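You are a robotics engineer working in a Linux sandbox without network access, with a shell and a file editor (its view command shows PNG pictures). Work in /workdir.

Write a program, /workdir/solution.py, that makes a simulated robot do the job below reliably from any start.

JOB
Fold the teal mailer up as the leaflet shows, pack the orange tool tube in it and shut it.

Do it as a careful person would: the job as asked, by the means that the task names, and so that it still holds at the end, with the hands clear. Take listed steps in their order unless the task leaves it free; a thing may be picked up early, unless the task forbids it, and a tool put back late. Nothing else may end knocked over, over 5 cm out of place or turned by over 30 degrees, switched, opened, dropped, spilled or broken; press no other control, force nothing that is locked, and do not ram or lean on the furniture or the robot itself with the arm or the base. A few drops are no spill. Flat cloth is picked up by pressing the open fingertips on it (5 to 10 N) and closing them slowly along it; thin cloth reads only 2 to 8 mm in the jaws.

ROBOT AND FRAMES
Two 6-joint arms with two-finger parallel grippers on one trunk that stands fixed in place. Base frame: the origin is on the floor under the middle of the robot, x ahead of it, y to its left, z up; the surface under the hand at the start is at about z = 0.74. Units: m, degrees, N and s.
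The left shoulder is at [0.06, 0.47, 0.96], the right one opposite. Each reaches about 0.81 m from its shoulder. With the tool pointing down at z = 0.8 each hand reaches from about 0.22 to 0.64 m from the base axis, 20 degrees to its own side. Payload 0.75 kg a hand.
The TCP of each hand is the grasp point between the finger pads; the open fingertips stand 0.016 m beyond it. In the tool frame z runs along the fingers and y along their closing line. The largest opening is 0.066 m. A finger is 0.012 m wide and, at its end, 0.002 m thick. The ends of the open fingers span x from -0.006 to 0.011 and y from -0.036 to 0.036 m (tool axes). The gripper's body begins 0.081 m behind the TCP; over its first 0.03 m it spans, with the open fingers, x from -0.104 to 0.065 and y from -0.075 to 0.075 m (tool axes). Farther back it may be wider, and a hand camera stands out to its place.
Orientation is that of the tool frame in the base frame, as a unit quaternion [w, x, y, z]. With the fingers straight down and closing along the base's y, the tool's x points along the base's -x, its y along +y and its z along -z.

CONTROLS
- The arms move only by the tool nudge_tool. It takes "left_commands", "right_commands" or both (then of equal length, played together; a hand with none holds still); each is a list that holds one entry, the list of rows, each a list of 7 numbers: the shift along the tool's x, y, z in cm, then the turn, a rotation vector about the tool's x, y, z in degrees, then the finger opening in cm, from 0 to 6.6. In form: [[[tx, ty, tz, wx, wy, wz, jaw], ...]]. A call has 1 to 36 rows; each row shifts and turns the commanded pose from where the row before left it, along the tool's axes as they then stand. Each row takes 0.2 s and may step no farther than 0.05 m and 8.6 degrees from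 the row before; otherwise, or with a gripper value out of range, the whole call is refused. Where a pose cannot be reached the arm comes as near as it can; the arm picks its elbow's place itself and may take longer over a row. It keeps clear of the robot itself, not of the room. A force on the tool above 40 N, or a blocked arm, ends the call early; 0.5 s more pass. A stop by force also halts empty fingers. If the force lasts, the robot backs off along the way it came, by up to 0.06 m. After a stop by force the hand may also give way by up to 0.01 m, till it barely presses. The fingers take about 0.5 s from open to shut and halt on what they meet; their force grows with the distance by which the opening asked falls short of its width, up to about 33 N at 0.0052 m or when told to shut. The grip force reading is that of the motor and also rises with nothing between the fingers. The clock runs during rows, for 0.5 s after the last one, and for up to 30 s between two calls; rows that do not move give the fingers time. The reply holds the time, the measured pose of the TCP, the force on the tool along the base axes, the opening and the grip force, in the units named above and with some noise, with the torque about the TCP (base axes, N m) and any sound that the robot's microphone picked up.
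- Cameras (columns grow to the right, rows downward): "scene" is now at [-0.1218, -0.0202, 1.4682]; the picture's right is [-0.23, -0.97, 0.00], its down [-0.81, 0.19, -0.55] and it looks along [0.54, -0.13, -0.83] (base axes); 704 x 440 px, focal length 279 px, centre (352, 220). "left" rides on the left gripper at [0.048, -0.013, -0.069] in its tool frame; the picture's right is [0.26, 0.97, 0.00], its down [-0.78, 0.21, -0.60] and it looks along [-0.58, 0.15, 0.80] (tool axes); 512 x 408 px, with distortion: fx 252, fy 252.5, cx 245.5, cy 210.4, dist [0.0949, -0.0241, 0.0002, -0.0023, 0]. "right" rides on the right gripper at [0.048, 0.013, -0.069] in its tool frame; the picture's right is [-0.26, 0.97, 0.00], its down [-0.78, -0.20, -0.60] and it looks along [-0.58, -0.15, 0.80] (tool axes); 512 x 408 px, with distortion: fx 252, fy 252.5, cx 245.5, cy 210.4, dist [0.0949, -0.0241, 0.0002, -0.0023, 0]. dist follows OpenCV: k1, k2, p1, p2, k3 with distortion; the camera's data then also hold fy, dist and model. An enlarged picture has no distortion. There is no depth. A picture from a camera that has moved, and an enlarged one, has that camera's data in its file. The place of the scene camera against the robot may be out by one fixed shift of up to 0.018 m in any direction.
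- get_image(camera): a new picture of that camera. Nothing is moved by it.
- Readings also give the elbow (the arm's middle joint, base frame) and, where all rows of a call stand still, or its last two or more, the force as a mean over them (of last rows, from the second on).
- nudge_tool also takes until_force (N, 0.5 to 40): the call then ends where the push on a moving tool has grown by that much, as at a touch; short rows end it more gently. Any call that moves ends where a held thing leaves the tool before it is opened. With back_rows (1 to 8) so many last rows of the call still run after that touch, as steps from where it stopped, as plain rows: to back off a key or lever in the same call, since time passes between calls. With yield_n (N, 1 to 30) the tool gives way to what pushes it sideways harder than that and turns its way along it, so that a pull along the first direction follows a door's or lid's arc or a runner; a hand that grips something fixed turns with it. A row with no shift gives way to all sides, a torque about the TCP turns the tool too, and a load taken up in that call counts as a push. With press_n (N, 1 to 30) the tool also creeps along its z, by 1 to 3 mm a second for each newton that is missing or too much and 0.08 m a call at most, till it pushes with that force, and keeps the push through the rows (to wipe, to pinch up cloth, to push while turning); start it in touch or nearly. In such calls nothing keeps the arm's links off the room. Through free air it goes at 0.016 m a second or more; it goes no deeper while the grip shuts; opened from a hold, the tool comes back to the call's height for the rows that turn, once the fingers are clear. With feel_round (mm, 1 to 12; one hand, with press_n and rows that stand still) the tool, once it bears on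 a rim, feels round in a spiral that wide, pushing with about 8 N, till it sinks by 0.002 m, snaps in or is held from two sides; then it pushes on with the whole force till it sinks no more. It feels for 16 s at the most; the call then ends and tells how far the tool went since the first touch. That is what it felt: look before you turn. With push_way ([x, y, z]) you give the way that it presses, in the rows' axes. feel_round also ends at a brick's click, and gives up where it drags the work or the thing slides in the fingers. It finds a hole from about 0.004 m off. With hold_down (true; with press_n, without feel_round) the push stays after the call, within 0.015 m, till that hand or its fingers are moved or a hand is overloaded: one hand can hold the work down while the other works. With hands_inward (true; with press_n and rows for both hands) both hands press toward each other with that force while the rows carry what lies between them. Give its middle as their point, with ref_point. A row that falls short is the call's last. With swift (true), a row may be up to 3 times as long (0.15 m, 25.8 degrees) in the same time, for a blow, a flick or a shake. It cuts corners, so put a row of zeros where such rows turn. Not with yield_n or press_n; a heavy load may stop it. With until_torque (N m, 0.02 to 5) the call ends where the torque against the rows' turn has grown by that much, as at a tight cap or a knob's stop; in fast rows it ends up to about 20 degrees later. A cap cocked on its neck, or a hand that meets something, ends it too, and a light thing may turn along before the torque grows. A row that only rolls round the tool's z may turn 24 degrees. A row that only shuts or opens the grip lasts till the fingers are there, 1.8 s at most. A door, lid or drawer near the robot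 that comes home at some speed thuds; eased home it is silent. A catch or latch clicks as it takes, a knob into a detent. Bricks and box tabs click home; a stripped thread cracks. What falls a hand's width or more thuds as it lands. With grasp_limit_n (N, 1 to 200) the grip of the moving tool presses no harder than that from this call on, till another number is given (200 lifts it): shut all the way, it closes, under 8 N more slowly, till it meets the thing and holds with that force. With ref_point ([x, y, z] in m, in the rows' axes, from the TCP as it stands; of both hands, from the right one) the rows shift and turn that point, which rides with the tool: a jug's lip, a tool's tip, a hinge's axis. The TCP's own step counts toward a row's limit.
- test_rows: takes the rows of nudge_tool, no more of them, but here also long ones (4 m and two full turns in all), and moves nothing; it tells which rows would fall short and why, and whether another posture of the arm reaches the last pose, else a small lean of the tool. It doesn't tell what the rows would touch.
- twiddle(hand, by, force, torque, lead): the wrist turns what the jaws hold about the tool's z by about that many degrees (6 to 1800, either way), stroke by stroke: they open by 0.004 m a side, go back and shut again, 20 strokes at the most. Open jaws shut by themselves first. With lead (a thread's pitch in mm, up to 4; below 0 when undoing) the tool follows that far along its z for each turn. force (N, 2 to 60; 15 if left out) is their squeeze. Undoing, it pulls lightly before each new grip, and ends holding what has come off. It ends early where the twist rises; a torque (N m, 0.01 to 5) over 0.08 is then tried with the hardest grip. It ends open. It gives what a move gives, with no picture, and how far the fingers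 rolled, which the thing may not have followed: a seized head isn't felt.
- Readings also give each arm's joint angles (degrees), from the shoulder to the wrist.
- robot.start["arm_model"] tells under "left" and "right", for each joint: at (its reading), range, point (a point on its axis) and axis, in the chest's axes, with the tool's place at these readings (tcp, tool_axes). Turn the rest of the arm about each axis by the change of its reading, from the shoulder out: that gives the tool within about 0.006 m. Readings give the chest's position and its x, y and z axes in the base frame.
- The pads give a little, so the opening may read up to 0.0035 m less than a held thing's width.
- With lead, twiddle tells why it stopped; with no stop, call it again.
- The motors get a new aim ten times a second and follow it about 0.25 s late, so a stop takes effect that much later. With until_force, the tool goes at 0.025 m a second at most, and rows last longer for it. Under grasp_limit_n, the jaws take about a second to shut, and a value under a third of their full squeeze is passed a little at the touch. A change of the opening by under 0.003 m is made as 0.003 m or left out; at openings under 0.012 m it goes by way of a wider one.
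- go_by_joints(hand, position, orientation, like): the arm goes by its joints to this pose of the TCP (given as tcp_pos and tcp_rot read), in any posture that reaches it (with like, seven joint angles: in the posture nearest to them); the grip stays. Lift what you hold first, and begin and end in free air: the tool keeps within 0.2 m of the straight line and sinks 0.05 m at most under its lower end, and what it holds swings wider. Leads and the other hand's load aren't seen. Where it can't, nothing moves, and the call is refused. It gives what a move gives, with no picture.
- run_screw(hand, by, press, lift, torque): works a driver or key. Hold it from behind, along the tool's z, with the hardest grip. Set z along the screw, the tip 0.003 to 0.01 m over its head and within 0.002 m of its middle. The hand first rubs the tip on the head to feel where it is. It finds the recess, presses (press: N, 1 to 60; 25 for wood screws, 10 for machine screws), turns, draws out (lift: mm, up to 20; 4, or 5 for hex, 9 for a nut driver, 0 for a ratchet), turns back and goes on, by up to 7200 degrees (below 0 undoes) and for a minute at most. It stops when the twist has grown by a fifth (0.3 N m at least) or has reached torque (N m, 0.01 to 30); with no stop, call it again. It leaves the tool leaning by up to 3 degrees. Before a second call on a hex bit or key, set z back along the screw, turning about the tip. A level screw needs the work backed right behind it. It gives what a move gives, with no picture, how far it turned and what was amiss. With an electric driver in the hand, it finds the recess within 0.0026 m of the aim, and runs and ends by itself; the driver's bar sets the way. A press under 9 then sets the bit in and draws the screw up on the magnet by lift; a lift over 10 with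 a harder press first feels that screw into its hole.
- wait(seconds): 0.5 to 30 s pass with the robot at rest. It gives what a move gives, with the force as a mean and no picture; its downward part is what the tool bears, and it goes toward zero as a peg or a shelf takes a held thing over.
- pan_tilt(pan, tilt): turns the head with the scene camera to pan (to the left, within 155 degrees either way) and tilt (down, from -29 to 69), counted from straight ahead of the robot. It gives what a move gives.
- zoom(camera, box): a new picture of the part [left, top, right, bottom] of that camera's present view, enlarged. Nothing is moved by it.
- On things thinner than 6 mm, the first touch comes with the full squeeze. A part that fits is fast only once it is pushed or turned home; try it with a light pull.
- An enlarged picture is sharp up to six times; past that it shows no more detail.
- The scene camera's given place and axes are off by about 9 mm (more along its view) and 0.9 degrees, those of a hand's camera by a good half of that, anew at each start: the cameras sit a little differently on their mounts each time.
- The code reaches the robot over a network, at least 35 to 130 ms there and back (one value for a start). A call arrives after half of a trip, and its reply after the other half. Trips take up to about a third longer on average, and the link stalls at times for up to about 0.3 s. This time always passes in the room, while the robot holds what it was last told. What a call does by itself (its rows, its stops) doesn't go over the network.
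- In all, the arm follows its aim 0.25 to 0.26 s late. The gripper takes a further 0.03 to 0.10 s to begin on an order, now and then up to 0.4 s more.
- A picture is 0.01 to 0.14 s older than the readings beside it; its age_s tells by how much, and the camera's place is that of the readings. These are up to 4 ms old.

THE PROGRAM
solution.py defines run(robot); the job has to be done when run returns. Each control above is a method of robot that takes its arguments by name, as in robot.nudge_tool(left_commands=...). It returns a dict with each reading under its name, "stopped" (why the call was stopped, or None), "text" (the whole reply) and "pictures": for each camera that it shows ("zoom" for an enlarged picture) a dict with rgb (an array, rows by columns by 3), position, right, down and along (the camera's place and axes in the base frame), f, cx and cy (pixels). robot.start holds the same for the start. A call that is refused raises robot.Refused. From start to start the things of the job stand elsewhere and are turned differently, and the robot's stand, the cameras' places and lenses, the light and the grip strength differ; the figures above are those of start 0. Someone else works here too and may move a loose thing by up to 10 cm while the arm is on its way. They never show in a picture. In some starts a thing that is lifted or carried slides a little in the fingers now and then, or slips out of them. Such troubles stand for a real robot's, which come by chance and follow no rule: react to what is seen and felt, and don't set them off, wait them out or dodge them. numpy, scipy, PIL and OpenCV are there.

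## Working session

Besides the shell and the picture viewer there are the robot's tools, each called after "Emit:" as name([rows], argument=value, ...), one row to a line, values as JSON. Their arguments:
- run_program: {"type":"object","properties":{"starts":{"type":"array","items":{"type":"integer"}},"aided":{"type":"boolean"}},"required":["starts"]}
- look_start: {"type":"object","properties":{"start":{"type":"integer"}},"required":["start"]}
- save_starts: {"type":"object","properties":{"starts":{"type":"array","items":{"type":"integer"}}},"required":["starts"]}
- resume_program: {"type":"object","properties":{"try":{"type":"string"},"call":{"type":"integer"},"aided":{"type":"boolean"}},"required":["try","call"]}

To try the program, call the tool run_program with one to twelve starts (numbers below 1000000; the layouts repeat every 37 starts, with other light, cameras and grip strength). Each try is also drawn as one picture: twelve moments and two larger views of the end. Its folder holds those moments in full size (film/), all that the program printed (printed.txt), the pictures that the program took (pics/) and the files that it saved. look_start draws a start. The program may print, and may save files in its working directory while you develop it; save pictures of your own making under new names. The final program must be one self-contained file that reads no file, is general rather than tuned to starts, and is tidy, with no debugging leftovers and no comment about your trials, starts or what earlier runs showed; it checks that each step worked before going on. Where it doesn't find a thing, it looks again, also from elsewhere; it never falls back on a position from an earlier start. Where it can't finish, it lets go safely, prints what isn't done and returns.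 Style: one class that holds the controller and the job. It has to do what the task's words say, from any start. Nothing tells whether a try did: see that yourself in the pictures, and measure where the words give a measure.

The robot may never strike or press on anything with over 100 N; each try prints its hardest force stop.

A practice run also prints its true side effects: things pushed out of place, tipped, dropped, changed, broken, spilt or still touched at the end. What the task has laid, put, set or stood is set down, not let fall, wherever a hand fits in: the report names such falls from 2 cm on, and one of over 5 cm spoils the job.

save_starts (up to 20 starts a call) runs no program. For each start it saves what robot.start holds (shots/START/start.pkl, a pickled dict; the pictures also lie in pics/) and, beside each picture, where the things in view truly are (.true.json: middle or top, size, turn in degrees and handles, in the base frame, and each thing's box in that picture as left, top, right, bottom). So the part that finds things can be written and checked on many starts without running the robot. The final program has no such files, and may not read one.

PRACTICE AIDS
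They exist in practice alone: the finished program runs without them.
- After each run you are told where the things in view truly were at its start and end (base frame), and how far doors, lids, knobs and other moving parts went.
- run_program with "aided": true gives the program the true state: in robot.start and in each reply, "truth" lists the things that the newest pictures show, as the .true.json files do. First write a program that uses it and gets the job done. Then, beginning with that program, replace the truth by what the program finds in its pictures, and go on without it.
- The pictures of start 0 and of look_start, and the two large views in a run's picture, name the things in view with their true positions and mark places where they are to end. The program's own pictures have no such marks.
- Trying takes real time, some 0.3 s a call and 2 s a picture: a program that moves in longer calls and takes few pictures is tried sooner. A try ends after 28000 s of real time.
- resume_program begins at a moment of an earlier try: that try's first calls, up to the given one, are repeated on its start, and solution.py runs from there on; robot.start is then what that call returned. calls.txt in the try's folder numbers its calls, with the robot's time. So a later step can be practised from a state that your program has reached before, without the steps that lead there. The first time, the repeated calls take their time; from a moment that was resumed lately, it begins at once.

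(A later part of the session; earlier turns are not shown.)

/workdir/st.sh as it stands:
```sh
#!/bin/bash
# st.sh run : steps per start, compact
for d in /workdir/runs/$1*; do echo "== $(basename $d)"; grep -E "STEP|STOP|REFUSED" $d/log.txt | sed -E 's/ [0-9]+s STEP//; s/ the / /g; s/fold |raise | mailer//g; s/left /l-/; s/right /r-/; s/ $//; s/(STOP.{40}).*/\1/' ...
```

Emit:
run_program(starts=[148,149,150,151,152,154,155,66], aided=true)

```text
start 148: the program ran to its end; ended at 992 s after 670 calls; force stops 0; side effects: none; picture: runs/088_start148/film.png
truly, at the start (base frame, m): teal mailer middle [0.336, -0.045, 0.741], turned -96.0 degrees; orange tool tube middle [0.52, 0.147, 0.753], turned -12.0 degrees; teal mailer inside top [0.34, -0.046, 0.743], turned -96.0 degrees; drilled hub middle [0.439, 0.688, 0.754], turned -110.0 degrees; teal mailer right outer wall middle [0.323, -0.165, 0.741], turned to -0.0 degrees (shut 90.0, open 0.0); teal mailer right wall top middle [0.32, -0.194, 0.741], turned to 0.0 degrees (shut 90.0, open 0.0); teal mailer right back ear middle [0.405, -0.168, 0.741], turned to 0.0 degrees (shut 90.0, open 0.0); teal mailer right inner wall middle [0.317, -0.223, 0.741], turned to 0.0 degrees (shut 90.0, open 0.0); teal mailer right front ear middle [0.242, -0.151, 0.741], turned to -0.0 degrees (shut 90.0, open 0.0); pin block middle [0.478, 0.585, 0.752], turned -90.0 degrees; teal mailer back wall middle [0.419, -0.054, 0.741], turned to -0.0 degrees (shut 90.0, open 0.0); teal mailer front wall middle [0.254, -0.036, 0.741], turned to 0.0 degrees (shut 90.0, open 0.0); teal mailer right lid wing middle [0.49, -0.164, 0.741], turned to 0.0 degrees (shut 90.0, open 0.0); teal mailer lid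 middle [0.499, -0.063, 0.741], turned to -0.0 degrees (shut 90.0, open 0.0); studded hub middle [0.457, 0.967, 0.764], turned -76.0 degrees; teal mailer left outer wall middle [0.349, 0.074, 0.741], turned to -0.0 degrees (shut 90.0, open 0.0)
truly, at the end (base frame, m): teal mailer middle [0.4, 0.013, 0.741], turned -88.0 degrees; teal mailer inside top [0.404, 0.013, 0.743], turned -88.0 degrees; teal mailer left wall top middle [0.397, 0.103, 0.794], turned to 92.9 degrees (shut 90.0, open 0.0); teal mailer left back ear middle [0.428, 0.104, 0.766], turned to 89.5 degrees (shut 90.0, open 0.0); teal mailer left outer wall middle [0.397, 0.107, 0.768], turned to 89.5 degrees (shut 90.0, open 0.0); teal mailer left inner wall middle [0.397, 0.099, 0.768], turned to 86.3 degrees (shut 90.0, open 0.0); teal mailer left lid wing middle [0.397, 0.092, 0.773], turned to 98.0 degrees (shut 90.0, open 0.0); teal mailer right wall top middle [0.402, -0.077, 0.794], turned to 93.2 degrees (shut 90.0, open 0.0); teal mailer left front ear middle [0.365, 0.102, 0.767], turned to 89.5 degrees (shut 90.0, open 0.0); yellow hose plug middle [0.475, -0.439, 0.747], turned 0.0 degrees; teal mailer right outer wall middle [0.402, -0.08, 0.768], turned to 89.5 degrees (shut 90.0, open 0.0); teal mailer right lid wing middle [0.402, -0.066, 0.773], turned to 98.3 degrees (shut 90.0, open 0.0); teal mailer right inner wall middle [0.402, -0.073, 0.768], turned to 86.0 degrees (shut 90.0, open 0.0); red hose plug middle [0.385, -0.419, 0.747], turned 0.0 degrees; blue hose plug middle [0.43, -0.444, 0.747], turned 0.0 degrees; teal mailer right front ear middle [0.37, -0.078, 0.767], turned to 89.5 degrees (shut 90.0, open 0.0)
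truly, parts that move: teal mailer right outer wall turns from 90 (shut) to 0 (open) degrees: -0 at the start, -0.1 to 90.5 on the way, 89.5 at the end; teal mailer right wall top turns from 90 (shut) to 0 (open) degrees: 0 at the start, -0.3 to 99.3 on the way, 93.2 at the end; teal mailer right back ear turns from 90 (shut) to 0 (open) degrees: 0 at the start, -32 to 172 on the way, 89.5 at the end; teal mailer right inner wall turns from 90 (shut) to 0 (open) degrees: 0 at the start, -0.5 to 111 on the way, 86 at the end; teal mailer right front ear turns from 90 (shut) to 0 (open) degrees: -0 at the start, -56.5 to 172 on the way, 89.5 at the end; teal mailer back wall turns from 90 (shut) to 0 (open) degrees: -0 at the start, -0 to 149 on the way, 90.9 at the end; teal mailer front wall turns from 90 (shut) to 0 (open) degrees: 0 at the start, 0 to 155.9 on the way, 89.4 at the end; teal mailer right lid wing turns from 90 (shut) to 0 (open) degrees: 0 at the start, -2.3 to 172 on the way, 98.3 at the end
FINISHED 991.5
{'slide the mailer': 4}

start 149: the program ran to its end; ended at 979 s after 658 calls; force stops 0; side effects: none; picture: runs/088_start149/film.png
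truly, at the start (base frame, m): teal mailer middle [0.359, -0.017, 0.741], turned -93.0 degrees; orange tool tube middle [0.469, 0.235, 0.753], turned -21.0 degrees; teal mailer inside top [0.363, -0.017, 0.743], turned -93.0 degrees; teal mailer right outer wall middle [0.353, -0.136, 0.741], turned to -0.0 degrees (shut 90.0, open 0.0); teal mailer right wall top middle [0.352, -0.166, 0.741], turned to 0.0 degrees (shut 90.0, open 0.0); teal mailer right front ear middle [0.272, -0.127, 0.741], turned to -0.0 degrees (shut 90.0, open 0.0); teal mailer right inner wall middle [0.35, -0.196, 0.741], turned to 0.0 degrees (shut 90.0, open 0.0); teal mailer right back ear middle [0.435, -0.135, 0.741], turned to 0.0 degrees (shut 90.0, open 0.0); teal mailer front wall middle [0.277, -0.013, 0.741], turned to 0.0 degrees (shut 90.0, open 0.0); teal mailer left wall top middle [0.367, 0.133, 0.741], turned to 0.0 degrees (shut 90.0, open 0.0); teal mailer back wall middle [0.442, -0.021, 0.741], turned to -0.0 degrees (shut 90.0, open 0.0); teal mailer left front ear middle [0.283, 0.102, 0.741], turned to -0.0 degrees (shut 90.0, open 0.0); teal mailer left inner wall middle [0.368, 0.162, 0.741], turned to 0.0 degrees (shut 90.0, open 0.0); teal mailer left outer wall middle [0.365, 0.103, 0.741], turned to -0.0 degrees (shut 90.0, open 0.0); teal mailer right lid wing middle [0.52, -0.126, 0.741], turned to 0.0 degrees (shut 90.0, open 0.0); teal mailer left back ear middle [0.446, 0.094, 0.741], turned to 0.0 degrees (shut 90.0, open 0.0)
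truly, at the end (base frame, m): teal mailer middle [0.386, 0.039, 0.741], turned -86.0 degrees; teal mailer inside top [0.39, 0.039, 0.743], turned -86.0 degrees; teal mailer left wall top middle [0.38, 0.129, 0.794], turned to 92.3 degrees (shut 90.0, open 0.0); teal mailer left back ear middle [0.411, 0.131, 0.766], turned to 89.5 degrees (shut 90.0, open 0.0); yellow hose plug middle [0.374, -0.339, 0.747], turned 0.0 degrees; teal mailer left outer wall middle [0.379, 0.132, 0.768], turned to 89.5 degrees (shut 90.0, open 0.0); teal mailer left inner wall middle [0.38, 0.125, 0.768], turned to 86.9 degrees (shut 90.0, open 0.0); teal mailer left lid wing middle [0.381, 0.118, 0.773], turned to 98.3 degrees (shut 90.0, open 0.0); blue hose plug middle [0.329, -0.344, 0.747], turned 0.0 degrees; teal mailer left front ear middle [0.348, 0.127, 0.767], turned to 89.5 degrees (shut 90.0, open 0.0); teal mailer right wall top middle [0.392, -0.051, 0.794], turned to 93.3 degrees (shut 90.0, open 0.0); red hose plug middle [0.284, -0.319, 0.747], turned 0.0 degrees; teal mailer right outer wall middle [0.392, -0.054, 0.768], turned to 89.5 degrees (shut 90.0, open 0.0); teal mailer lid middle [0.386, 0.039, 0.792], turned to 91.4 degrees (shut 90.0, open 0.0); teal mailer right inner wall middle [0.391, -0.047, 0.768], turned to 85.9 degrees (shut 90.0, open 0.0); teal mailer right lid wing middle [0.391, -0.04, 0.773], turned to 98.0 degrees (shut 90.0, open 0.0)
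truly, parts that move: teal mailer right outer wall turns from 90 (shut) to 0 (open) degrees: -0 at the start, -0.1 to 90.5 on the way, 89.5 at the end; teal mailer right wall top turns from 90 (shut) to 0 (open) degrees: 0 at the start, -0.2 to 99.3 on the way, 93.3 at the end; teal mailer right front ear turns from 90 (shut) to 0 (open) degrees: -0 at the start, -48.5 to 172 on the way, 89.5 at the end; teal mailer right inner wall turns from 90 (shut) to 0 (open) degrees: 0 at the start, -0.7 to 114.7 on the way, 85.9 at the end; teal mailer right back ear turns from 90 (shut) to 0 (open) degrees: 0 at the start, -33.5 to 172 on the way, 89.5 at the end; teal mailer front wall turns from 90 (shut) to 0 (open) degrees: 0 at the start, 0 to 153.6 on the way, 89.4 at the end; teal mailer left wall top turns from 90 (shut) to 0 (open) degrees: 0 at the start, -0.3 to 98.2 on the way, 92.3 at the end; teal mailer back wall turns from 90 (shut) to 0 (open) degrees: -0 at the start, -0 to 149.5 on the way, 91 at the end
FINISHED 978.5
{'slide the mailer': 4}

start 150: the program ran to its end; ended at 1070 s after 706 calls; force stops 0; side effects: none; picture: runs/088_start150/film.png
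truly, at the start (base frame, m): teal mailer middle [0.255, -0.02, 0.742], turned -112.0 degrees; orange tool tube middle [0.431, 0.122, 0.755], turned 177.0 degrees; teal mailer inside top [0.258, -0.022, 0.743], turned -112.0 degrees; teal mailer right back ear middle [0.288, -0.157, 0.741], turned to 0.0 degrees (shut 90.0, open 0.0); teal mailer right lid wing middle [0.371, -0.176, 0.741], turned to 0.0 degrees (shut 90.0, open 0.0); teal mailer left inner wall middle [0.321, 0.146, 0.742], turned to 0.0 degrees (shut 90.0, open 0.0); teal mailer left wall top middle [0.31, 0.119, 0.742], turned to -0.0 degrees (shut 90.0, open 0.0); teal mailer back wall middle [0.332, -0.051, 0.742], turned to 0.0 degrees (shut 90.0, open 0.0); teal mailer left outer wall middle [0.299, 0.091, 0.742], turned to -0.0 degrees (shut 90.0, open 0.0); teal mailer lid middle [0.407, -0.081, 0.742], turned to -0.0 degrees (shut 90.0, open 0.0); teal mailer right outer wall middle [0.21, -0.132, 0.742], turned to -0.0 degrees (shut 90.0, open 0.0); teal mailer left front ear middle [0.221, 0.117, 0.742], turned to -0.0 degrees (shut 90.0, open 0.0); teal mailer left back ear middle [0.373, 0.056, 0.742], turned to 0.0 degrees (shut 90.0, open 0.0); teal mailer right inner wall middle [0.188, -0.187, 0.742], turned to -0.0 degrees (shut 90.0, open 0.0); teal mailer tuck flap middle [0.48, -0.11, 0.742], turned to -0.0 degrees (shut 90.0, open 0.0); teal mailer left lid wing middle [0.446, 0.013, 0.742], turned to 0.0 degrees (shut 90.0, open 0.0)
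truly, at the end (base frame, m): teal mailer middle [0.401, 0.016, 0.741], turned -90.0 degrees; teal mailer inside top [0.405, 0.016, 0.743], turned -90.0 degrees; teal mailer left wall top middle [0.4, 0.106, 0.795], turned to 87.8 degrees (shut 90.0, open 0.0); teal mailer left back ear middle [0.432, 0.106, 0.766], turned to 89.5 degrees (shut 90.0, open 0.0); teal mailer left outer wall middle [0.4, 0.11, 0.768], turned to 89.5 degrees (shut 90.0, open 0.0); teal mailer left inner wall middle [0.4, 0.102, 0.769], turned to 91.5 degrees (shut 90.0, open 0.0); teal mailer left lid wing middle [0.401, 0.095, 0.773], turned to 98.4 degrees (shut 90.0, open 0.0); teal mailer left front ear middle [0.368, 0.106, 0.767], turned to 89.5 degrees (shut 90.0, open 0.0); teal mailer right wall top middle [0.402, -0.074, 0.794], turned to 93.3 degrees (shut 90.0, open 0.0); leaflet middle [0.675, -0.082, 0.873], turned -84.0 degrees; teal mailer right back ear middle [0.433, -0.074, 0.766], turned to 89.5 degrees (shut 90.0, open 0.0); teal mailer right outer wall middle [0.402, -0.078, 0.768], turned to 89.5 degrees (shut 90.0, open 0.0); teal mailer lid middle [0.402, 0.016, 0.792], turned to 91.4 degrees (shut 90.0, open 0.0); teal mailer right lid wing middle [0.402, -0.063, 0.773], turned to 98.1 degrees (shut 90.0, open 0.0); teal mailer right inner wall middle [0.402, -0.07, 0.768], turned to 85.9 degrees (shut 90.0, open 0.0); yellow hose plug middle [0.374, -0.439, 0.747], turned 0.0 degrees
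truly, parts that move: teal mailer right back ear turns from 90 (shut) to 0 (open) degrees: 0 at the start, -34.2 to 172 on the way, 89.5 at the end; teal mailer right lid wing turns from 90 (shut) to 0 (open) degrees: 0 at the start, -1 to 172 on the way, 98.1 at the end; teal mailer left inner wall turns from 90 (shut) to 0 (open) degrees: 0 at the start, -0.2 to 109.8 on the way, 91.5 at the end; teal mailer left wall top turns from 90 (shut) to 0 (open) degrees: -0 at the start, -0.3 to 98.9 on the way, 87.8 at the end; teal mailer back wall turns from 90 (shut) to 0 (open) degrees: 0 at the start, 0 to 149.6 on the way, 90.9 at the end; teal mailer left outer wall turns from 90 (shut) to 0 (open) degrees: -0 at the start, -0 to 90.5 on the way, 89.5 at the end; teal mailer lid turns from 90 (shut) to 0 (open) degrees: -0 at the start, -5.6 to 91.5 on the way, 91.4 at the end; teal mailer right outer wall turns from 90 (shut) to 0 (open) degrees: -0 at the start, -0 to 90.5 on the way, 89.5 at the end
While trying to pack the tube: the tube may have been moved
FINISHED 1070.1
{'put the tube aside': 2, 'slide the mailer': 4, 'pack the tube': 2}

start 151: the program ran to its end; ended at 1065 s after 700 calls; force stops 0; side effects: none; picture: runs/088_start151/film.png
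truly, at the start (base frame, m): teal mailer middle [0.289, 0.02, 0.742], turned -70.0 degrees; orange tool tube middle [0.508, 0.075, 0.756], turned -139.0 degrees; teal mailer inside top [0.293, 0.022, 0.743], turned -70.0 degrees; teal mailer right outer wall middle [0.331, -0.092, 0.742], turned to 0.0 degrees (shut 90.0, open 0.0); teal mailer right wall top middle [0.341, -0.121, 0.742], turned to -0.0 degrees (shut 90.0, open 0.0); teal mailer right back ear middle [0.406, -0.059, 0.742], turned to 0.0 degrees (shut 90.0, open 0.0); teal mailer right inner wall middle [0.351, -0.148, 0.742], turned to -0.0 degrees (shut 90.0, open 0.0); teal mailer right front ear middle [0.252, -0.116, 0.741], turned to 0.0 degrees (shut 90.0, open 0.0); teal mailer back wall middle [0.368, 0.049, 0.742], turned to -0.0 degrees (shut 90.0, open 0.0); teal mailer front wall middle [0.212, -0.008, 0.742], turned to 0.0 degrees (shut 90.0, open 0.0); teal mailer right lid wing middle [0.48, -0.018, 0.742], turned to 0.0 degrees (shut 90.0, open 0.0); teal mailer lid middle [0.444, 0.077, 0.741], turned to -0.0 degrees (shut 90.0, open 0.0); teal mailer left back ear middle [0.327, 0.156, 0.742], turned to 0.0 degrees (shut 90.0, open 0.0); teal mailer left outer wall middle [0.248, 0.133, 0.742], turned to -0.0 degrees (shut 90.0, open 0.0); teal mailer left wall top middle [0.238, 0.161, 0.742], turned to -0.0 degrees (shut 90.0, open 0.0); teal mailer left lid wing middle [0.41, 0.172, 0.742], turned to 0.0 degrees (shut 90.0, open 0.0)
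truly, at the end (base frame, m): teal mailer middle [0.383, -0.002, 0.741], turned -89.0 degrees; teal mailer inside top [0.387, -0.002, 0.743], turned -89.0 degrees; teal mailer right wall top middle [0.384, -0.093, 0.794], turned to 93.3 degrees (shut 90.0, open 0.0); pin block middle [0.428, 0.535, 0.752], turned -90.0 degrees; teal mailer left wall top middle [0.382, 0.088, 0.794], turned to 92.2 degrees (shut 90.0, open 0.0); teal mailer left back ear middle [0.414, 0.088, 0.766], turned to 89.5 degrees (shut 90.0, open 0.0); teal mailer left outer wall middle [0.382, 0.091, 0.768], turned to 89.5 degrees (shut 90.0, open 0.0); teal mailer right outer wall middle [0.384, -0.096, 0.768], turned to 89.5 degrees (shut 90.0, open 0.0); teal mailer right lid wing middle [0.384, -0.082, 0.773], turned to 98.4 degrees (shut 90.0, open 0.0); teal mailer left inner wall middle [0.382, 0.084, 0.768], turned to 87.0 degrees (shut 90.0, open 0.0); teal mailer right inner wall middle [0.384, -0.089, 0.768], turned to 85.9 degrees (shut 90.0, open 0.0); teal mailer left lid wing middle [0.383, 0.077, 0.773], turned to 98.3 degrees (shut 90.0, open 0.0); teal mailer left front ear middle [0.35, 0.087, 0.767], turned to 89.5 degrees (shut 90.0, open 0.0); teal mailer right front ear middle [0.352, -0.093, 0.767], turned to 89.5 degrees (shut 90.0, open 0.0); leaflet middle [0.745, -0.141, 0.873], turned -89.0 degrees; yellow hose plug middle [0.424, -0.489, 0.747], turned 0.0 degrees
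truly, parts that move: teal mailer right outer wall turns from 90 (shut) to 0 (open) degrees: 0 at the start, -0.3 to 90.5 on the way, 89.5 at the end; teal mailer right wall top turns from 90 (shut) to 0 (open) degrees: -0 at the start, -0.3 to 99.3 on the way, 93.3 at the end; teal mailer right back ear turns from 90 (shut) to 0 (open) degrees: 0 at the start, -30.8 to 172 on the way, 89.5 at the end; teal mailer right inner wall turns from 90 (shut) to 0 (open) degrees: -0 at the start, -1.1 to 108.1 on the way, 85.9 at the end; teal mailer right front ear turns from 90 (shut) to 0 (open) degrees: 0 at the start, -51.4 to 172 on the way, 89.5 at the end; teal mailer back wall turns from 90 (shut) to 0 (open) degrees: -0 at the start, -0 to 148.9 on the way, 90.9 at the end; teal mailer front wall turns from 90 (shut) to 0 (open) degrees: 0 at the start, 0 to 154.4 on the way, 89.4 at the end; teal mailer right lid wing turns from 90 (shut) to 0 (open) degrees: 0 at the start, -2.5 to 172 on the way, 98.4 at the end
While trying to fold the left side: the left flap did not come up
FINISHED 1064.8
{'slide the mailer': 4, 'fold the left side': 2}

start 152: the program ran to its end; ended at 1099 s after 737 calls; force stops 0; side effects: none; picture: runs/088_start152/film.png
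truly, at the start (base frame, m): teal mailer middle [0.338, -0.158, 0.741], turned -99.0 degrees; orange tool tube middle [0.588, 0.007, 0.753], turned 170.0 degrees; teal mailer inside top [0.342, -0.159, 0.743], turned -99.0 degrees; teal mailer right inner wall middle [0.31, -0.335, 0.741], turned to 0.0 degrees (shut 90.0, open 0.0); teal mailer right wall top middle [0.315, -0.306, 0.741], turned to 0.0 degrees (shut 90.0, open 0.0); teal mailer right outer wall middle [0.319, -0.276, 0.741], turned to -0.0 degrees (shut 90.0, open 0.0); teal mailer right back ear middle [0.401, -0.284, 0.741], turned to 0.0 degrees (shut 90.0, open 0.0); teal mailer left inner wall middle [0.367, 0.019, 0.741], turned to 0.0 degrees (shut 90.0, open 0.0); teal mailer right front ear middle [0.24, -0.258, 0.741], turned to -0.0 degrees (shut 90.0, open 0.0); teal mailer left wall top middle [0.362, -0.01, 0.741], turned to 0.0 degrees (shut 90.0, open 0.0); teal mailer left outer wall middle [0.357, -0.039, 0.741], turned to -0.0 degrees (shut 90.0, open 0.0); teal mailer left front ear middle [0.276, -0.032, 0.741], turned to -0.0 degrees (shut 90.0, open 0.0); teal mailer right lid wing middle [0.486, -0.284, 0.741], turned to 0.0 degrees (shut 90.0, open 0.0); teal mailer left back ear middle [0.437, -0.058, 0.741], turned to 0.0 degrees (shut 90.0, open 0.0); teal mailer back wall middle [0.42, -0.171, 0.741], turned to -0.0 degrees (shut 90.0, open 0.0); red hose plug middle [0.384, -0.519, 0.747], turned 0.0 degrees
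truly, at the end (base frame, m): teal mailer middle [0.391, -0.007, 0.741], turned -89.0 degrees; teal mailer inside top [0.395, -0.007, 0.743], turned -89.0 degrees; pin block middle [0.478, 0.485, 0.752], turned -90.0 degrees; teal mailer left wall top middle [0.389, 0.083, 0.794], turned to 92.5 degrees (shut 90.0, open 0.0); teal mailer right wall top middle [0.393, -0.098, 0.794], turned to 93.1 degrees (shut 90.0, open 0.0); teal mailer left back ear middle [0.42, 0.083, 0.766], turned to 89.5 degrees (shut 90.0, open 0.0); teal mailer left outer wall middle [0.388, 0.086, 0.768], turned to 89.5 degrees (shut 90.0, open 0.0); teal mailer right back ear middle [0.424, -0.097, 0.766], turned to 89.5 degrees (shut 90.0, open 0.0); teal mailer left inner wall middle [0.389, 0.079, 0.768], turned to 86.7 degrees (shut 90.0, open 0.0); teal mailer left lid wing middle [0.389, 0.072, 0.773], turned to 98.3 degrees (shut 90.0, open 0.0); teal mailer right outer wall middle [0.393, -0.101, 0.768], turned to 89.5 degrees (shut 90.0, open 0.0); teal mailer right lid wing middle [0.393, -0.087, 0.773], turned to 98.2 degrees (shut 90.0, open 0.0); teal mailer right inner wall middle [0.393, -0.094, 0.768], turned to 86.1 degrees (shut 90.0, open 0.0); teal mailer left front ear middle [0.356, 0.082, 0.767], turned to 89.5 degrees (shut 90.0, open 0.0); teal mailer right front ear middle [0.361, -0.098, 0.767], turned to 89.5 degrees (shut 90.0, open 0.0); drilled hub middle [0.439, 0.588, 0.754], turned -110.0 degrees
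truly, parts that move: teal mailer right inner wall turns from 90 (shut) to 0 (open) degrees: 0 at the start, -0.1 to 114.7 on the way, 86.1 at the end; teal mailer right wall top turns from 90 (shut) to 0 (open) degrees: 0 at the start, -0.3 to 99.4 on the way, 93.1 at the end; teal mailer right outer wall turns from 90 (shut) to 0 (open) degrees: -0 at the start, -0.1 to 90.5 on the way, 89.5 at the end; teal mailer right back ear turns from 90 (shut) to 0 (open) degrees: 0 at the start, -33.4 to 172 on the way, 89.5 at the end; teal mailer left inner wall turns from 90 (shut) to 0 (open) degrees: 0 at the start, 0 to 116.1 on the way, 86.7 at the end; teal mailer right front ear turns from 90 (shut) to 0 (open) degrees: -0 at the start, -51.1 to 172 on the way, 89.5 at the end; teal mailer left wall top turns from 90 (shut) to 0 (open) degrees: 0 at the start, -0.3 to 98.2 on the way, 92.5 at the end; teal mailer left outer wall turns from 90 (shut) to 0 (open) degrees: -0 at the start, -0 to 90.6 on the way, 89.5 at the end
While trying to put the tube aside: the tube may have been moved
While trying to raise the front wall: the left front ear did not come up
While trying to pack the tube: the tube may have been moved
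FINISHED 1099.2
{'put the tube aside': 3, 'slide the mailer': 4, 'raise the front wall': 2, 'pack the tube': 2}

start 154: the program ran to its end; ended at 1036 s after 659 calls; force stops 0; side effects: none; picture: runs/088_start154/film.png
truly, at the start (base frame, m): teal mailer middle [0.254, -0.051, 0.741], turned -104.0 degrees; orange tool tube middle [0.438, 0.139, 0.753], turned -35.0 degrees; teal mailer inside top [0.258, -0.052, 0.743], turned -104.0 degrees; teal mailer right back ear middle [0.306, -0.182, 0.741], turned to 0.0 degrees (shut 90.0, open 0.0); teal mailer left wall top middle [0.29, 0.094, 0.741], turned to 0.0 degrees (shut 90.0, open 0.0); teal mailer left inner wall middle [0.297, 0.122, 0.741], turned to 0.0 degrees (shut 90.0, open 0.0); teal mailer right lid wing middle [0.391, -0.19, 0.741], turned to 0.0 degrees (shut 90.0, open 0.0); teal mailer left outer wall middle [0.283, 0.065, 0.741], turned to -0.0 degrees (shut 90.0, open 0.0); teal mailer right outer wall middle [0.225, -0.168, 0.741], turned to -0.0 degrees (shut 90.0, open 0.0); teal mailer right wall top middle [0.218, -0.197, 0.741], turned to 0.0 degrees (shut 90.0, open 0.0); teal mailer left front ear middle [0.203, 0.079, 0.741], turned to -0.0 degrees (shut 90.0, open 0.0); teal mailer back wall middle [0.335, -0.072, 0.741], turned to -0.0 degrees (shut 90.0, open 0.0); teal mailer right inner wall middle [0.211, -0.225, 0.741], turned to 0.0 degrees (shut 90.0, open 0.0); teal mailer left back ear middle [0.361, 0.04, 0.741], turned to 0.0 degrees (shut 90.0, open 0.0); teal mailer lid middle [0.414, -0.091, 0.741], turned to -0.0 degrees (shut 90.0, open 0.0); teal mailer tuck flap middle [0.489, -0.11, 0.741], turned to -0.0 degrees (shut 90.0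, open 0.0)
truly, at the end (base frame, m): teal mailer middle [0.404, 0.021, 0.741], turned -87.0 degrees; teal mailer inside top [0.408, 0.022, 0.743], turned -87.0 degrees; teal mailer left wall top middle [0.399, 0.111, 0.794], turned to 92.9 degrees (shut 90.0, open 0.0); teal mailer left back ear middle [0.431, 0.113, 0.766], turned to 89.5 degrees (shut 90.0, open 0.0); teal mailer right wall top middle [0.409, -0.069, 0.794], turned to 93.3 degrees (shut 90.0, open 0.0); teal mailer left outer wall middle [0.399, 0.115, 0.768], turned to 89.5 degrees (shut 90.0, open 0.0); teal mailer left inner wall middle [0.399, 0.108, 0.768], turned to 86.3 degrees (shut 90.0, open 0.0); teal mailer left lid wing middle [0.4, 0.101, 0.773], turned to 96.8 degrees (shut 90.0, open 0.0); teal mailer left front ear middle [0.367, 0.11, 0.767], turned to 89.5 degrees (shut 90.0, open 0.0); teal mailer right back ear middle [0.44, -0.067, 0.766], turned to 89.5 degrees (shut 90.0, open 0.0); teal mailer right outer wall middle [0.409, -0.072, 0.768], turned to 89.5 degrees (shut 90.0, open 0.0); teal mailer right lid wing middle [0.409, -0.058, 0.773], turned to 96.8 degrees (shut 90.0, open 0.0); teal mailer right inner wall middle [0.409, -0.065, 0.768], turned to 85.9 degrees (shut 90.0, open 0.0); leaflet middle [0.705, -0.09, 0.873], turned -85.0 degrees; teal mailer right front ear middle [0.377, -0.07, 0.767], turned to 89.5 degrees (shut 90.0, open 0.0); yellow hose plug middle [0.375, -0.439, 0.747], turned 0.0 degrees
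truly, parts that move: teal mailer right back ear turns from 90 (shut) to 0 (open) degrees: 0 at the start, -32.6 to 172 on the way, 89.5 at the end; teal mailer left wall top turns from 90 (shut) to 0 (open) degrees: 0 at the start, -0.3 to 98.2 on the way, 92.9 at the end; teal mailer left inner wall turns from 90 (shut) to 0 (open) degrees: 0 at the start, -0.9 to 115 on the way, 86.3 at the end; teal mailer right lid wing turns from 90 (shut) to 0 (open) degrees: 0 at the start, -1.5 to 172 on the way, 96.8 at the end; teal mailer left outer wall turns from 90 (shut) to 0 (open) degrees: -0 at the start, -0 to 90.6 on the way, 89.5 at the end; teal mailer right outer wall turns from 90 (shut) to 0 (open) degrees: -0 at the start, -0.1 to 90.5 on the way, 89.5 at the end; teal mailer right wall top turns from 90 (shut) to 0 (open) degrees: 0 at the start, -0.5 to 99.1 on the way, 93.3 at the end; teal mailer left front ear turns from 90 (shut) to 0 (open) degrees: -0 at the start, -49.5 to 172 on the way, 89.5 at the end
FINISHED 1035.6
{'slide the mailer': 3}

start 155: the program ran to its end; ended at 147 s after 125 calls; force stops 1, the hardest at 46 N; side effects: none; picture: runs/088_start155/film.png
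truly, at the start (base frame, m): teal mailer middle [0.402, -0.082, 0.741], turned -127.0 degrees; orange tool tube middle [0.518, 0.199, 0.753], turned 27.0 degrees; teal mailer inside top [0.405, -0.084, 0.743], turned -127.0 degrees; teal mailer right outer wall middle [0.33, -0.178, 0.741], turned to -0.0 degrees (shut 90.0, open 0.0); teal mailer right wall top middle [0.312, -0.202, 0.741], turned to 0.0 degrees (shut 90.0, open 0.0); teal mailer right inner wall middle [0.294, -0.225, 0.741], turned to 0.0 degrees (shut 90.0, open 0.0); teal mailer right front ear middle [0.268, -0.125, 0.741], turned to -0.0 degrees (shut 90.0, open 0.0); teal mailer left front ear middle [0.405, 0.059, 0.741], turned to -0.0 degrees (shut 90.0, open 0.0); teal mailer right back ear middle [0.398, -0.223, 0.741], turned to 0.0 degrees (shut 90.0, open 0.0); teal mailer front wall middle [0.336, -0.032, 0.741], turned to 0.0 degrees (shut 90.0, open 0.0); teal mailer back wall middle [0.468, -0.132, 0.741], turned to -0.0 degrees (shut 90.0, open 0.0); teal mailer left wall top middle [0.492, 0.038, 0.741], turned to 0.0 degrees (shut 90.0, open 0.0); teal mailer left outer wall middle [0.474, 0.014, 0.741], turned to -0.0 degrees (shut 90.0, open 0.0); teal mailer left inner wall middle [0.509, 0.062, 0.741], turned to 0.0 degrees (shut 90.0, open 0.0); teal mailer right lid wing middle [0.474, -0.262, 0.741], turned to 0.0 degrees (shut 90.0, open 0.0); red hose plug middle [0.334, -0.369, 0.747], turned 0.0 degrees
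truly, at the end (base frame, m): teal mailer middle [0.35, 0.003, 0.742], turned -90.0 degrees; orange tool tube middle [0.484, 0.409, 0.753], turned 57.0 degrees; teal mailer inside top [0.354, 0.003, 0.743], turned -90.0 degrees; yellow hose plug middle [0.424, -0.389, 0.747], turned 0.0 degrees; blue hose plug middle [0.379, -0.394, 0.747], turned 0.0 degrees; red hose plug middle [0.334, -0.369, 0.747], turned 0.0 degrees; teal mailer right inner wall middle [0.349, -0.176, 0.742], turned to -0.0 degrees (shut 90.0, open 0.0); teal mailer right wall top middle [0.349, -0.147, 0.742], turned to 0.7 degrees (shut 90.0, open 0.0); teal mailer left inner wall middle [0.351, 0.182, 0.742], turned to -0.0 degrees (shut 90.0, open 0.0); teal mailer right back ear middle [0.431, -0.112, 0.742], turned to 0.1 degrees (shut 90.0, open 0.0); teal mailer right outer wall middle [0.349, -0.117, 0.741], turned to -0.0 degrees (shut 90.0, open 0.0); teal mailer left wall top middle [0.35, 0.153, 0.742], turned to 0.3 degrees (shut 90.0, open 0.0); green hose plug middle [0.289, -0.499, 0.747], turned 0.0 degrees; pin block middle [0.428, 0.635, 0.752], turned -90.0 degrees; teal mailer right lid wing middle [0.515, -0.099, 0.742], turned to 0.0 degrees (shut 90.0, open 0.0); teal mailer left outer wall middle [0.35, 0.123, 0.742], turned to 0.0 degrees (shut 90.0, open 0.0)
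truly, parts that move: teal mailer right outer wall turns from 90 (shut) to 0 (open) degrees: -0 at the start, -0.1 to -0 on the way, -0 at the end; teal mailer right wall top turns from 90 (shut) to 0 (open) degrees: 0 at the start, 0 to 0.7 on the way, 0.7 at the end; teal mailer right inner wall turns from 90 (shut) to 0 (open) degrees: 0 at the start, 0 to 0 on the way, -0 at the end; teal mailer right front ear turns from 90 (shut) to 0 (open) degrees: -0 at the start, -0 to 0.1 on the way, 0.1 at the end; teal mailer left front ear turns from 90 (shut) to 0 (open) degrees: -0 at the start, -0 to -0 on the way, 0 at the end; teal mailer right back ear turns from 90 (shut) to 0 (open) degrees: 0 at the start, 0 to 0.1 on the way, 0.1 at the end; teal mailer front wall turns from 90 (shut) to 0 (open) degrees: 0 at the start, 0 to 0.1 on the way, 0.1 at the end; teal mailer back wall turns from 90 (shut) to 0 (open) degrees: -0 at the start, -0 to -0 on the way, 0 at the end
FAILED the tube is not to be seen
While backing off: stopped in row 4 (right hand): the force on the tool passed its limit at 46 N (the readings are from after the stop); the commanded pose is now the measured one
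{}

start 66: the program ran to its end; ended at 1002 s after 641 calls; force stops 0; side effects: none; picture: runs/088_start66/film.png
truly, at the start (base frame, m): teal mailer middle [0.258, -0.033, 0.742], turned -78.0 degrees; orange tool tube middle [0.434, 0.098, 0.756], turned 180.0 degrees; teal mailer inside top [0.262, -0.033, 0.743], turned -78.0 degrees; teal mailer right back ear middle [0.361, -0.129, 0.742], turned to -0.0 degrees (shut 90.0, open 0.0); teal mailer right lid wing middle [0.441, -0.098, 0.742], turned to 0.0 degrees (shut 90.0, open 0.0); teal mailer right outer wall middle [0.283, -0.151, 0.742], turned to -0.0 degrees (shut 90.0, open 0.0); teal mailer right wall top middle [0.289, -0.18, 0.742], turned to -0.0 degrees (shut 90.0, open 0.0); teal mailer left back ear middle [0.314, 0.096, 0.742], turned to 0.0 degrees (shut 90.0, open 0.0); teal mailer right inner wall middle [0.295, -0.209, 0.742], turned to -0.0 degrees (shut 90.0, open 0.0); teal mailer back wall middle [0.339, -0.016, 0.742], turned to -0.0 degrees (shut 90.0, open 0.0); teal mailer left lid wing middle [0.399, 0.1, 0.741], turned to -0.0 degrees (shut 90.0, open 0.0); teal mailer lid middle [0.419, 0.0, 0.741], turned to 0.0 degrees (shut 90.0, open 0.0); teal mailer left wall top middle [0.227, 0.113, 0.742], turned to -0.0 degrees (shut 90.0, open 0.0); teal mailer left outer wall middle [0.233, 0.084, 0.742], turned to 0.0 degrees (shut 90.0, open 0.0); teal mailer left inner wall middle [0.221, 0.142, 0.742], turned to -0.0 degrees (shut 90.0, open 0.0); teal mailer tuck flap middle [0.495, 0.017, 0.741], turned to 0.0 degrees (shut 90.0, open 0.0)
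truly, at the end (base frame, m): teal mailer middle [0.394, 0.003, 0.741], turned -88.0 degrees; teal mailer inside top [0.398, 0.003, 0.743], turned -88.0 degrees; leaflet middle [0.665, -0.122, 0.873], turned -86.0 degrees; teal mailer right wall top middle [0.397, -0.087, 0.794], turned to 93.4 degrees (shut 90.0, open 0.0); teal mailer left wall top middle [0.392, 0.093, 0.794], turned to 93.5 degrees (shut 90.0, open 0.0); teal mailer left back ear middle [0.423, 0.094, 0.766], turned to 89.5 degrees (shut 90.0, open 0.0); pin block middle [0.378, 0.535, 0.752], turned -90.0 degrees; teal mailer left outer wall middle [0.391, 0.096, 0.768], turned to 89.5 degrees (shut 90.0, open 0.0); teal mailer right back ear middle [0.428, -0.086, 0.766], turned to 89.5 degrees (shut 90.0, open 0.0); teal mailer right outer wall middle [0.397, -0.091, 0.768], turned to 89.5 degrees (shut 90.0, open 0.0); teal mailer left inner wall middle [0.392, 0.089, 0.768], turned to 85.8 degrees (shut 90.0, open 0.0); teal mailer left lid wing middle [0.392, 0.082, 0.773], turned to 98.0 degrees (shut 90.0, open 0.0); teal mailer right lid wing middle [0.397, -0.076, 0.773], turned to 98.3 degrees (shut 90.0, open 0.0); teal mailer right inner wall middle [0.397, -0.084, 0.768], turned to 85.8 degrees (shut 90.0, open 0.0); teal mailer left front ear middle [0.359, 0.092, 0.767], turned to 89.5 degrees (shut 90.0, open 0.0); teal mailer right front ear middle [0.365, -0.088, 0.767], turned to 89.5 degrees (shut 90.0, open 0.0)
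truly, parts that move: teal mailer right back ear turns from 90 (shut) to 0 (open) degrees: -0 at the start, -34 to 172 on the way, 89.5 at the end; teal mailer right lid wing turns from 90 (shut) to 0 (open) degrees: 0 at the start, -2.2 to 172 on the way, 98.3 at the end; teal mailer right outer wall turns from 90 (shut) to 0 (open) degrees: -0 at the start, -0.1 to 90.5 on the way, 89.5 at the end; teal mailer right wall top turns from 90 (shut) to 0 (open) degrees: -0 at the start, -0.3 to 99.2 on the way, 93.4 at the end; teal mailer left back ear turns from 90 (shut) to 0 (open) degrees: 0 at the start, -34 to 172 on the way, 89.5 at the end; teal mailer right inner wall turns from 90 (shut) to 0 (open) degrees: -0 at the start, -0.8 to 110 on the way, 85.8 at the end; teal mailer back wall turns from 90 (shut) to 0 (open) degrees: -0 at the start, -0 to 149.6 on the way, 91.1 at the end; teal mailer left lid wing turns from 90 (shut) to 0 (open) degrees: -0 at the start, -3.7 to 172 on the way, 98 at the end
FINISHED 1001.5
{'slide the mailer': 3}
```

```bash
cd /workdir && tail -32 runs/088_start155/log.txt | cut -c1-190; echo; grep -n -A32 "STEP fold the left side" runs/088_start150/log.txt | cut -c1-200; ./st.sh 088
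```

```text
#71 85s tube 414.0 200.0 -176.0 -0.0 true 484 409 57 z13 t0
#72 85s tube 210.0 -220.0 128.0 -0.0 true 484 409 57 z13 t0
#73 85s tube 546.0 -358.0 -154.0 10.0 true 484 409 57 z13 t0
#76 98s tube 558.0 455.0 178.0 15.9 true 484 409 57 z13 t0
#77 98s tube 777.0 131.0 -84.0 -0.3 true 484 409 57 z13 t0
#78 98s tube 636.0 116.0 96.0 -34.4 true 484 409 57 z13 t0
#79 98s tube 798.0 -91.0 -98.0 -39.0 true 484 409 57 z13 t0
#80 98s tube 558.0 455.0 178.0 15.8 true 484 409 57 z13 t0
#81 98s tube 636.0 95.0 100.0 -20.0 true 484 409 57 z13 t0
#82 98s tube 690.0 -262.0 -150.0 -1.9 true 484 409 57 z13 t0
#83 98s tube 744.0 -448.0 -152.0 -12.7 true 484 409 57 z13 t0
#84 98s tube 417.0 188.0 -178.0 -0.0 true 484 409 57 z13 t0
#85 98s tube 672.0 -244.0 -178.0 -38.2 true 484 409 57 z13 t0
#86 98s tube 417.0 188.0 -176.0 -0.0 true 484 409 57 z13 t0
#87 98s tube 492.0 398.0 -112.0 18.7 true 484 409 57 z13 t0
#88 98s tube 504.0 -382.0 94.0 13.6 true 484 409 57 z13 t0
#89 98s tube 723.0 -478.0 132.0 -13.4 true 484 409 57 z13 t0
#94 112s tube 411.0 203.0 178.0 -0.0 true 484 409 57 z13 t0
#95 112s tube 651.0 -28.0 116.0 -38.7 true 484 409 57 z13 t0
#96 112s tube 699.0 128.0 -104.0 -3.5 true 484 409 57 z13 t0
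#97 112s tube 702.0 -253.0 -124.0 -0.9 true 484 409 57 z13 t0
#98 112s tube 411.0 203.0 178.0 -0.0 true 484 409 57 z13 t0
#99 112s tube 633.0 80.0 116.0 -20.6 true 484 409 57 z13 t0
#100 112s tube 672.0 -241.0 -178.0 -1.9 true 484 409 57 z13 t0
#101 112s tube 705.0 -256.0 -150.0 -8.2 true 484 409 57 z13 t0
#102 112s tube 213.0 -58.0 -138.0 -0.0 true 484 409 57 z13 t0
#103 112s tube 633.0 119.0 100.0 -20.7 true 484 409 57 z13 t0
#104 112s tube 387.0 194.0 -176.0 0.0 true 484 409 57 z13 t0
#105 112s tube 462.0 -130.0 -114.0 -0.0 true 484 409 57 z13 t0
#106 112s tube 462.0 -226.0 132.0 0.0 true 484 409 57 z13 t0
#107 112s tube 636.0 -160.0 -112.0 -5.5 true 484 409 57 z13 t0
STOP #123 stopped in row 4 (right hand): the force on the tool passed its limit at 46 N (the readings are from after the stop); the commanded pose is now the me

163:#426 660s STEP fold the left side 
164-#429 666s look 388 22 1 sh0.89 n287 M[ 0 -4  0] -1 t0 | fw=86 bw=89 lfe=91 lbe=91 rfe=91 rbe=92
165-#433 670s look 389 24 1 sh0.88 n269 M[ 1 -4 -1] -1 t0 | fw=86 bw=88 lfe=91 lbe=91 rfe=91 rbe=92
166-#438 681s pry 0.8 -4.5 | bw=88 fw=87 lbe=92 lfe=92 rbe=92 rfe=92 | M[ 0 -9  0] -1 t0 lerr[ 1 -3  2]
167-#440 685s pried  | bw=88 fw=87 lbe=92 lfe=92 li=18 lt=36 rbe=92 rfe=92 | M[ 0 -9  0] -1 t0
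168-#443 689s look 390 19 1 sh0.85 n263 M[ 0 -4 -1] -1 t0 | fw=86 bw=88 lfe=91 lbe=91 lt=11(13) li=12(3) rfe=91 rbe=92
169-#446 694s under -8.3 138.2 13.7 | bw=88 fw=87 lbe=92 lfe=92 li=5 lo=21 lt=15 rbe=92 rfe=92 | M[ 1 -4  0] -1 t0 lerr[2 3 0]
170-#448 697s up -8.8 100.9 43.0 | bw=88 fw=87 lbe=92 lfe=92 li=5 lo=85 lt=15 rbe=92 rfe=92 | M[ 1 -4  0] -1 t0
171-#450 700s free  | bw=88 fw=87 lfe=92 li=5 lo=42 lt=15 rbe=92 rfe=92 | M[ 1 -4  0] -1 t0
172-#452 705s roll 58.0 28.0 -26.9 127.5 94.2
173-#454 707s roll 74.0 48.0 -26.0 85.3 95.7 | bw=88 fw=87 lbe=91 lfe=92 li=7 lo=86 lt=20 rbe=92 rfe=92 | M[ 1 -4  0] -1 t0
174-#456 709s roll 85.0 75.0 -26.9 52.2 79.5 | bw=88 fw=87 lbe=92 lfe=92 li=15 lo=90 lt=50 rbe=92 rfe=92 | M[ 1 -4  0] -1 t0 lerr[-1 -3  2]
175-#458 711s roll 87.0 110.0 -26.6 47.2 50.2 | bw=88 fw=87 lbe=92 lfe=92 li=15 lo=90 lt=87 rbe=92 rfe=92 | M[ 1 -4  0] -1 t0
176-#462 717s roll 87.0 140.0 -28.0 55.9 29.7 | bw=88 fw=87 lbe=91 lfe=91 li=36 lo=90 lt=98 rbe=92 rfe=92 | M[ 3 -8  0] -1 t0 lerr[-2 -4  1] rerr[ 3 -5  1]
177-#465 720s roll 88.0 158.0 -26.9 67.0 22.0 | bw=88 fw=87 lbe=91 lfe=90 li=58 lo=90 lt=99 rbe=92 rfe=92 | M[ 3 -8  0] -1 t0 lerr[-1 -3  3] rerr[ 3 -5  1]
178-#467 721s pinch -28.6 84.9 21.6 20.5 | bw=88 fw=87 lbe=89 lfe=89 li=65 lo=89 lt=96 rbe=92 rfe=92 | M[ 1 -5  1] -1 t0 lerr[-3 -5  2]
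179-#469 723s lean -26.8 86.8 23.2 16.0 | bw=88 fw=87 lbe=89 lfe=89 li=99 lo=89 lt=71 rbe=91 rfe=92 | M[ 2 -6  1] -1 t0 rerr[ 1 -3  1]
180-#472 726s pinch -25.2 88.3 22.3 11.2 | bw=88 fw=87 lbe=90 lfe=90 li=105 lo=90 lt=70 rbe=91 rfe=92 | M[ 3 -7  0] -2 t0 rerr[ 1 -4  1]
181-#474 728s lean -25.6 88.4 22.5 12.8 | bw=87 fw=87 lbe=90 lfe=90 li=110 lo=90 lt=66 rbe=91 rfe=92 | M[ 2 -6  0] -2 t0 rerr[ 1 -3  1]
182-#477 731s pinch -25.8 90.0 22.5 9.6 | bw=87 fw=87 lbe=90 lfe=90 li=109 lo=90 lt=70 rbe=91 rfe=92 | M[ 2 -6  0] -2 t0
183-#479 733s shear -25.8 90.6 8.6 9.3 | bw=87 fw=87 lbe=90 lfe=90 li=98 lo=90 lt=83 rbe=91 rfe=92 | M[ 1 -6  0] -2 t0 lerr[ 0  1 -6] heard: click, click
184-#482 737s open  | bw=88 fw=88 lbe=90 lfe=90 li=96 lo=90 lt=83 rbe=91 rfe=92 | M[ 1 -6  0] -2 t0
185-#484 739s seated -16.1 89.4 57.3 | bw=88 fw=88 lbe=90 lfe=90 li=91 lo=90 lt=89 rbe=91 rfe=92 | M[ 1 -6  0] -2 t0
186-#489 750s look 391 18 -1 sh0.86 n320 M[ 1 -4  0] -0 t0 | fw=87? bw=88? lfe=90 lbe=80(90) lo=89 lt=93(88) li=92 rfe=91? rbe=92?
187-#490 750s tube 492.0 413.0 -152.0 118.5 true 497 404 -153 z13 t0
188-#490 750s STEP fold the right side 
189-#493 759s look 391 18 -1 sh0.87 n260 M[ 1 -4 -1] -0 t0 | fw=87 bw=88 lfe=91 lbe=91 lo=90 lt=92(88) li=87(91) rfe=91 rbe=91
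190-#497 763s look 393 16 -1 sh0.85 n249 M[ 1 -4  0] -0 t0 | fw=87 bw=88 lfe=91 lbe=91 lo=90 lt=92(88) li=87(91) rfe=91 rbe=92
191-#502 774s pry 1.7 -0.1 | bw=88 fw=88 lbe=90 lfe=90 li=91 lo=90 lt=88 rbe=91 rfe=92 | M[ 1 -4  0] -0 t0
192-#504 778s pried  | bw=88 fw=88 lbe=90 lfe=90 li=91 lo=90 lt=88 rbe=91 rfe=92 ri=15 rt=38 | M[ 2 -4  0] -0 t0
193-#507 781s look 394 16 -1 sh0.85 n262 M[ 1 -4 -1] -0 t0 | fw=87 bw=87 lfe=91 lbe=91 lo=90 lt=92(88) li=87(91) rfe=91 rbe=92? rt=12(14) ri=6(0)
194-#510 787s under -7.9 139.3 12.5 | bw=88 fw=88 lbe=90 lfe=90 li=91 lo=89 lt=88 rbe=91 rfe=92 ro=18 rt=17 | M[ 2 -3  0] -0 t0 rerr[ 2 -4 -2]
195-#512 790s up -10.1 103.0 42.1 | bw=88 fw=88 lbe=90 lfe=90 li=91 lo=90 lt=88 rbe=91 rfe=92 ro=81 rt=16 | M[ 2 -3  0] -0 t0
== 088_start148
#21 put tube aside;#36 slide;#52 measure arms;#89 back wall;#163 slide;#179 front wall;#242 slide;#258 l-back ear;#286 ease front wall for l-front ear;#305 l-front ear;#333 r-back ear;#361 r-front ear;#389 bring back wall upr-for l-side;#408 slide;#424 l-side;#481 r-side;#539 l-wing;#566 r-wing;#593 pack tube;#614 shut lid;
== 088_start149
#22 put tube aside;#37 slide;#53 measure arms;#90 back wall;#164 slide;#180 front wall;#243 slide;#266 slide;#282 l-back ear;#310 l-front ear;#338 r-back ear;#366 r-front ear;#394 bring back wall upr-for l-side;#413 l-side;#471 r-side;#528 l-wing;#555 r-wing;#582 pack tube;#603 shut lid;
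== 088_start150
#22 put tube aside;#37 slide;#53 measure arms;#90 back wall;#163 slide;#179 front wall;#242 slide;#258 l-back ear;#286 ease front wall for l-front ear;#305 l-front ear;#333 r-back ear;#361 r-front ear;#389 bring back wall upr-for l-side;REFUSED go_by_joints it found no way there; nothing moved;#410 slide;#426 l-side;#490 r-side;#552 l-wing;#579 r-wing;#606 pack tube;#614 put tube aside;#629 pack tube;#650 shut lid;
== 088_start151
#21 put tube aside;#36 slide;#52 measure arms;#89 back wall;#166 slide;#182 front wall;REFUSED go_by_joints it found no way there; nothing moved;#247 slide;#268 l-back ear;#296 ease front wall for l-front ear;#315 l-front ear;#343 r-back ear;#371 r-front ear;#399 bring back wall upr-for l-side;#418 l-side;#441 l-side;#498 slide;#514 r-side;#570 l-wing;#597 r-wing;#624 pack tube;#645 shut lid;
== 088_start152
#22 put tube aside;#30 put tube aside;#46 slide;#62 measure arms;#99 back wall;#173 slide;#189 front wall;#210 front wall;#273 slide;#291 l-back ear;#319 ease front wall for l-front ear;#338 l-front ear;#366 r-back ear;#394 r-front ear;#422 bring back wall upr-for l-side;#441 slide;#457 l-side;#519 r-side;#581 l-wing;#608 r-wing;#635 pack tube;#643 put tube aside;#658 pack tube;#679 shut lid;
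== 088_start154
#22 put tube aside;#37 slide;#53 measure arms;#90 back wall;#164 slide;#180 front wall;#243 slide;REFUSED go_by_joints it found no way there; nothing moved;#263 l-back ear;#291 ease front wall for l-front ear;#310 l-front ear;#338 r-back ear;#366 r-front ear;#394 bring back wall upr-for l-side;#413 l-side;#470 r-side;#528 l-wing;#555 r-wing;#582 pack tube;#603 shut lid;
== 088_start155
#22 put tube aside;#37 slide;STOP #123 stopped in row 4 (r-hand): force o;
== 088_start66
#22 put tube aside;#37 slide;#53 measure arms;#90 back wall;REFUSED go_by_joints it found no way there; nothing moved;#163 slide;#179 front wall;#248 slide;#264 l-back ear;#292 l-front ear;#320 r-back ear;#348 r-front ear;#376 bring back wall upr-for l-side;#395 l-side;#453 r-side;#510 l-wing;#537 r-wing;#564 pack tube;#585 shut lid;
```

```bash
cd /workdir && head -28 runs/088_start155/log.txt | cut -c1-150; sed -n '106,130p' runs/088_start155/calls.txt | cut -c1-200; python3 pv.py 2 1 088_start155:36,53,54,87
```

```text
#19 26s adjust 8.0 8.0 0.3
#19 26s adjust 8.0 8.0 0.3
#19 26s adjust 8.0 8.0 0.3
#20 26s bench 255.5 624.0 100.0 48.4
#21 26s tube 522.0 200.0 28.0 124.8 true 518 199 27 z13 t0
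#22 26s tube 522.0 200.0 28.0 124.9 true 518 199 27 z13 t0
#22 26s STEP put the tube aside 
#25 36s tube 522.0 200.0 26.0 127.5 true 518 199 27 z13 t0
#28 40s took 25.5 |  | M[-3  2  0] -0 t0
#36 54s look 403 -85 -37 sh0.93 n307 M[-3  2  0] -0 t0 |
#37 54s tube 489.0 413.0 58.0 121.2 true 484 409 57 z13 t0
#37 54s STEP slide the mailer 
#41 66s look 403 -85 -37 sh0.92 n245 M[-3  2  0] -0 t0 |
#46 75s look 343 2 -1 sh0.10 n29 M[13 -3 -1] -10 t0 |
#48 75s look 356 -4 -11 sh0.87 n231 M[-1  3 -1] -0 t0 |
#50 78s look 347 5 -2 sh0.89 n227 M[-1  2 -1] 0 t0 |
#52 79s look 347 4 -1 sh0.90 n222 M[ 0  2 -1] 0 t0 |
#54 81s look 349 1 -0 sh0.88 n220 M[ 0  2 -1] 0 t0 |
#59 85s look 350 1 -0 sh0.89 n231 M[0 2 0] 0 t0 |
#60 85s tube 468.0 413.0 -132.0 4.5 true 484 409 57 z13 t0
#61 85s tube 723.0 161.0 156.0 -0.8 true 484 409 57 z13 t0
#62 85s tube 654.0 -40.0 88.0 -15.2 true 484 409 57 z13 t0
#63 85s tube 762.0 53.0 -88.0 -36.7 true 484 409 57 z13 t0
#64 85s tube 546.0 449.0 178.0 5.1 true 484 409 57 z13 t0
#65 85s tube 732.0 158.0 148.0 -2.0 true 484 409 57 z13 t0
#66 85s tube 654.0 -49.0 -100.0 -31.8 true 484 409 57 z13 t0
#67 85s tube 705.0 -262.0 -138.0 -10.0 true 484 409 57 z13 t0
#68 85s tube 222.0 26.0 -136.0 -0.0 true 484 409 57 z13 t0
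106 121.3 s zoom
107 122.1 s zoom
108 124.1 s pan_tilt
109 124.2 s get_image
110 125.8 s nudge_tool
111 126.6 s nudge_tool
112 127.5 s nudge_tool
113 128.2 s nudge_tool
114 129.0 s nudge_tool
115 129.8 s nudge_tool
116 130.6 s nudge_tool
117 131.4 s nudge_tool
118 133.6 s go_by_joints
119 135.0 s nudge_tool
120 137.4 s nudge_tool
121 138.8 s nudge_tool
122 140.8 s nudge_tool
123 142.1 s nudge_tool
124 144.3 s nudge_tool
125 146.9 s nudge_tool
```

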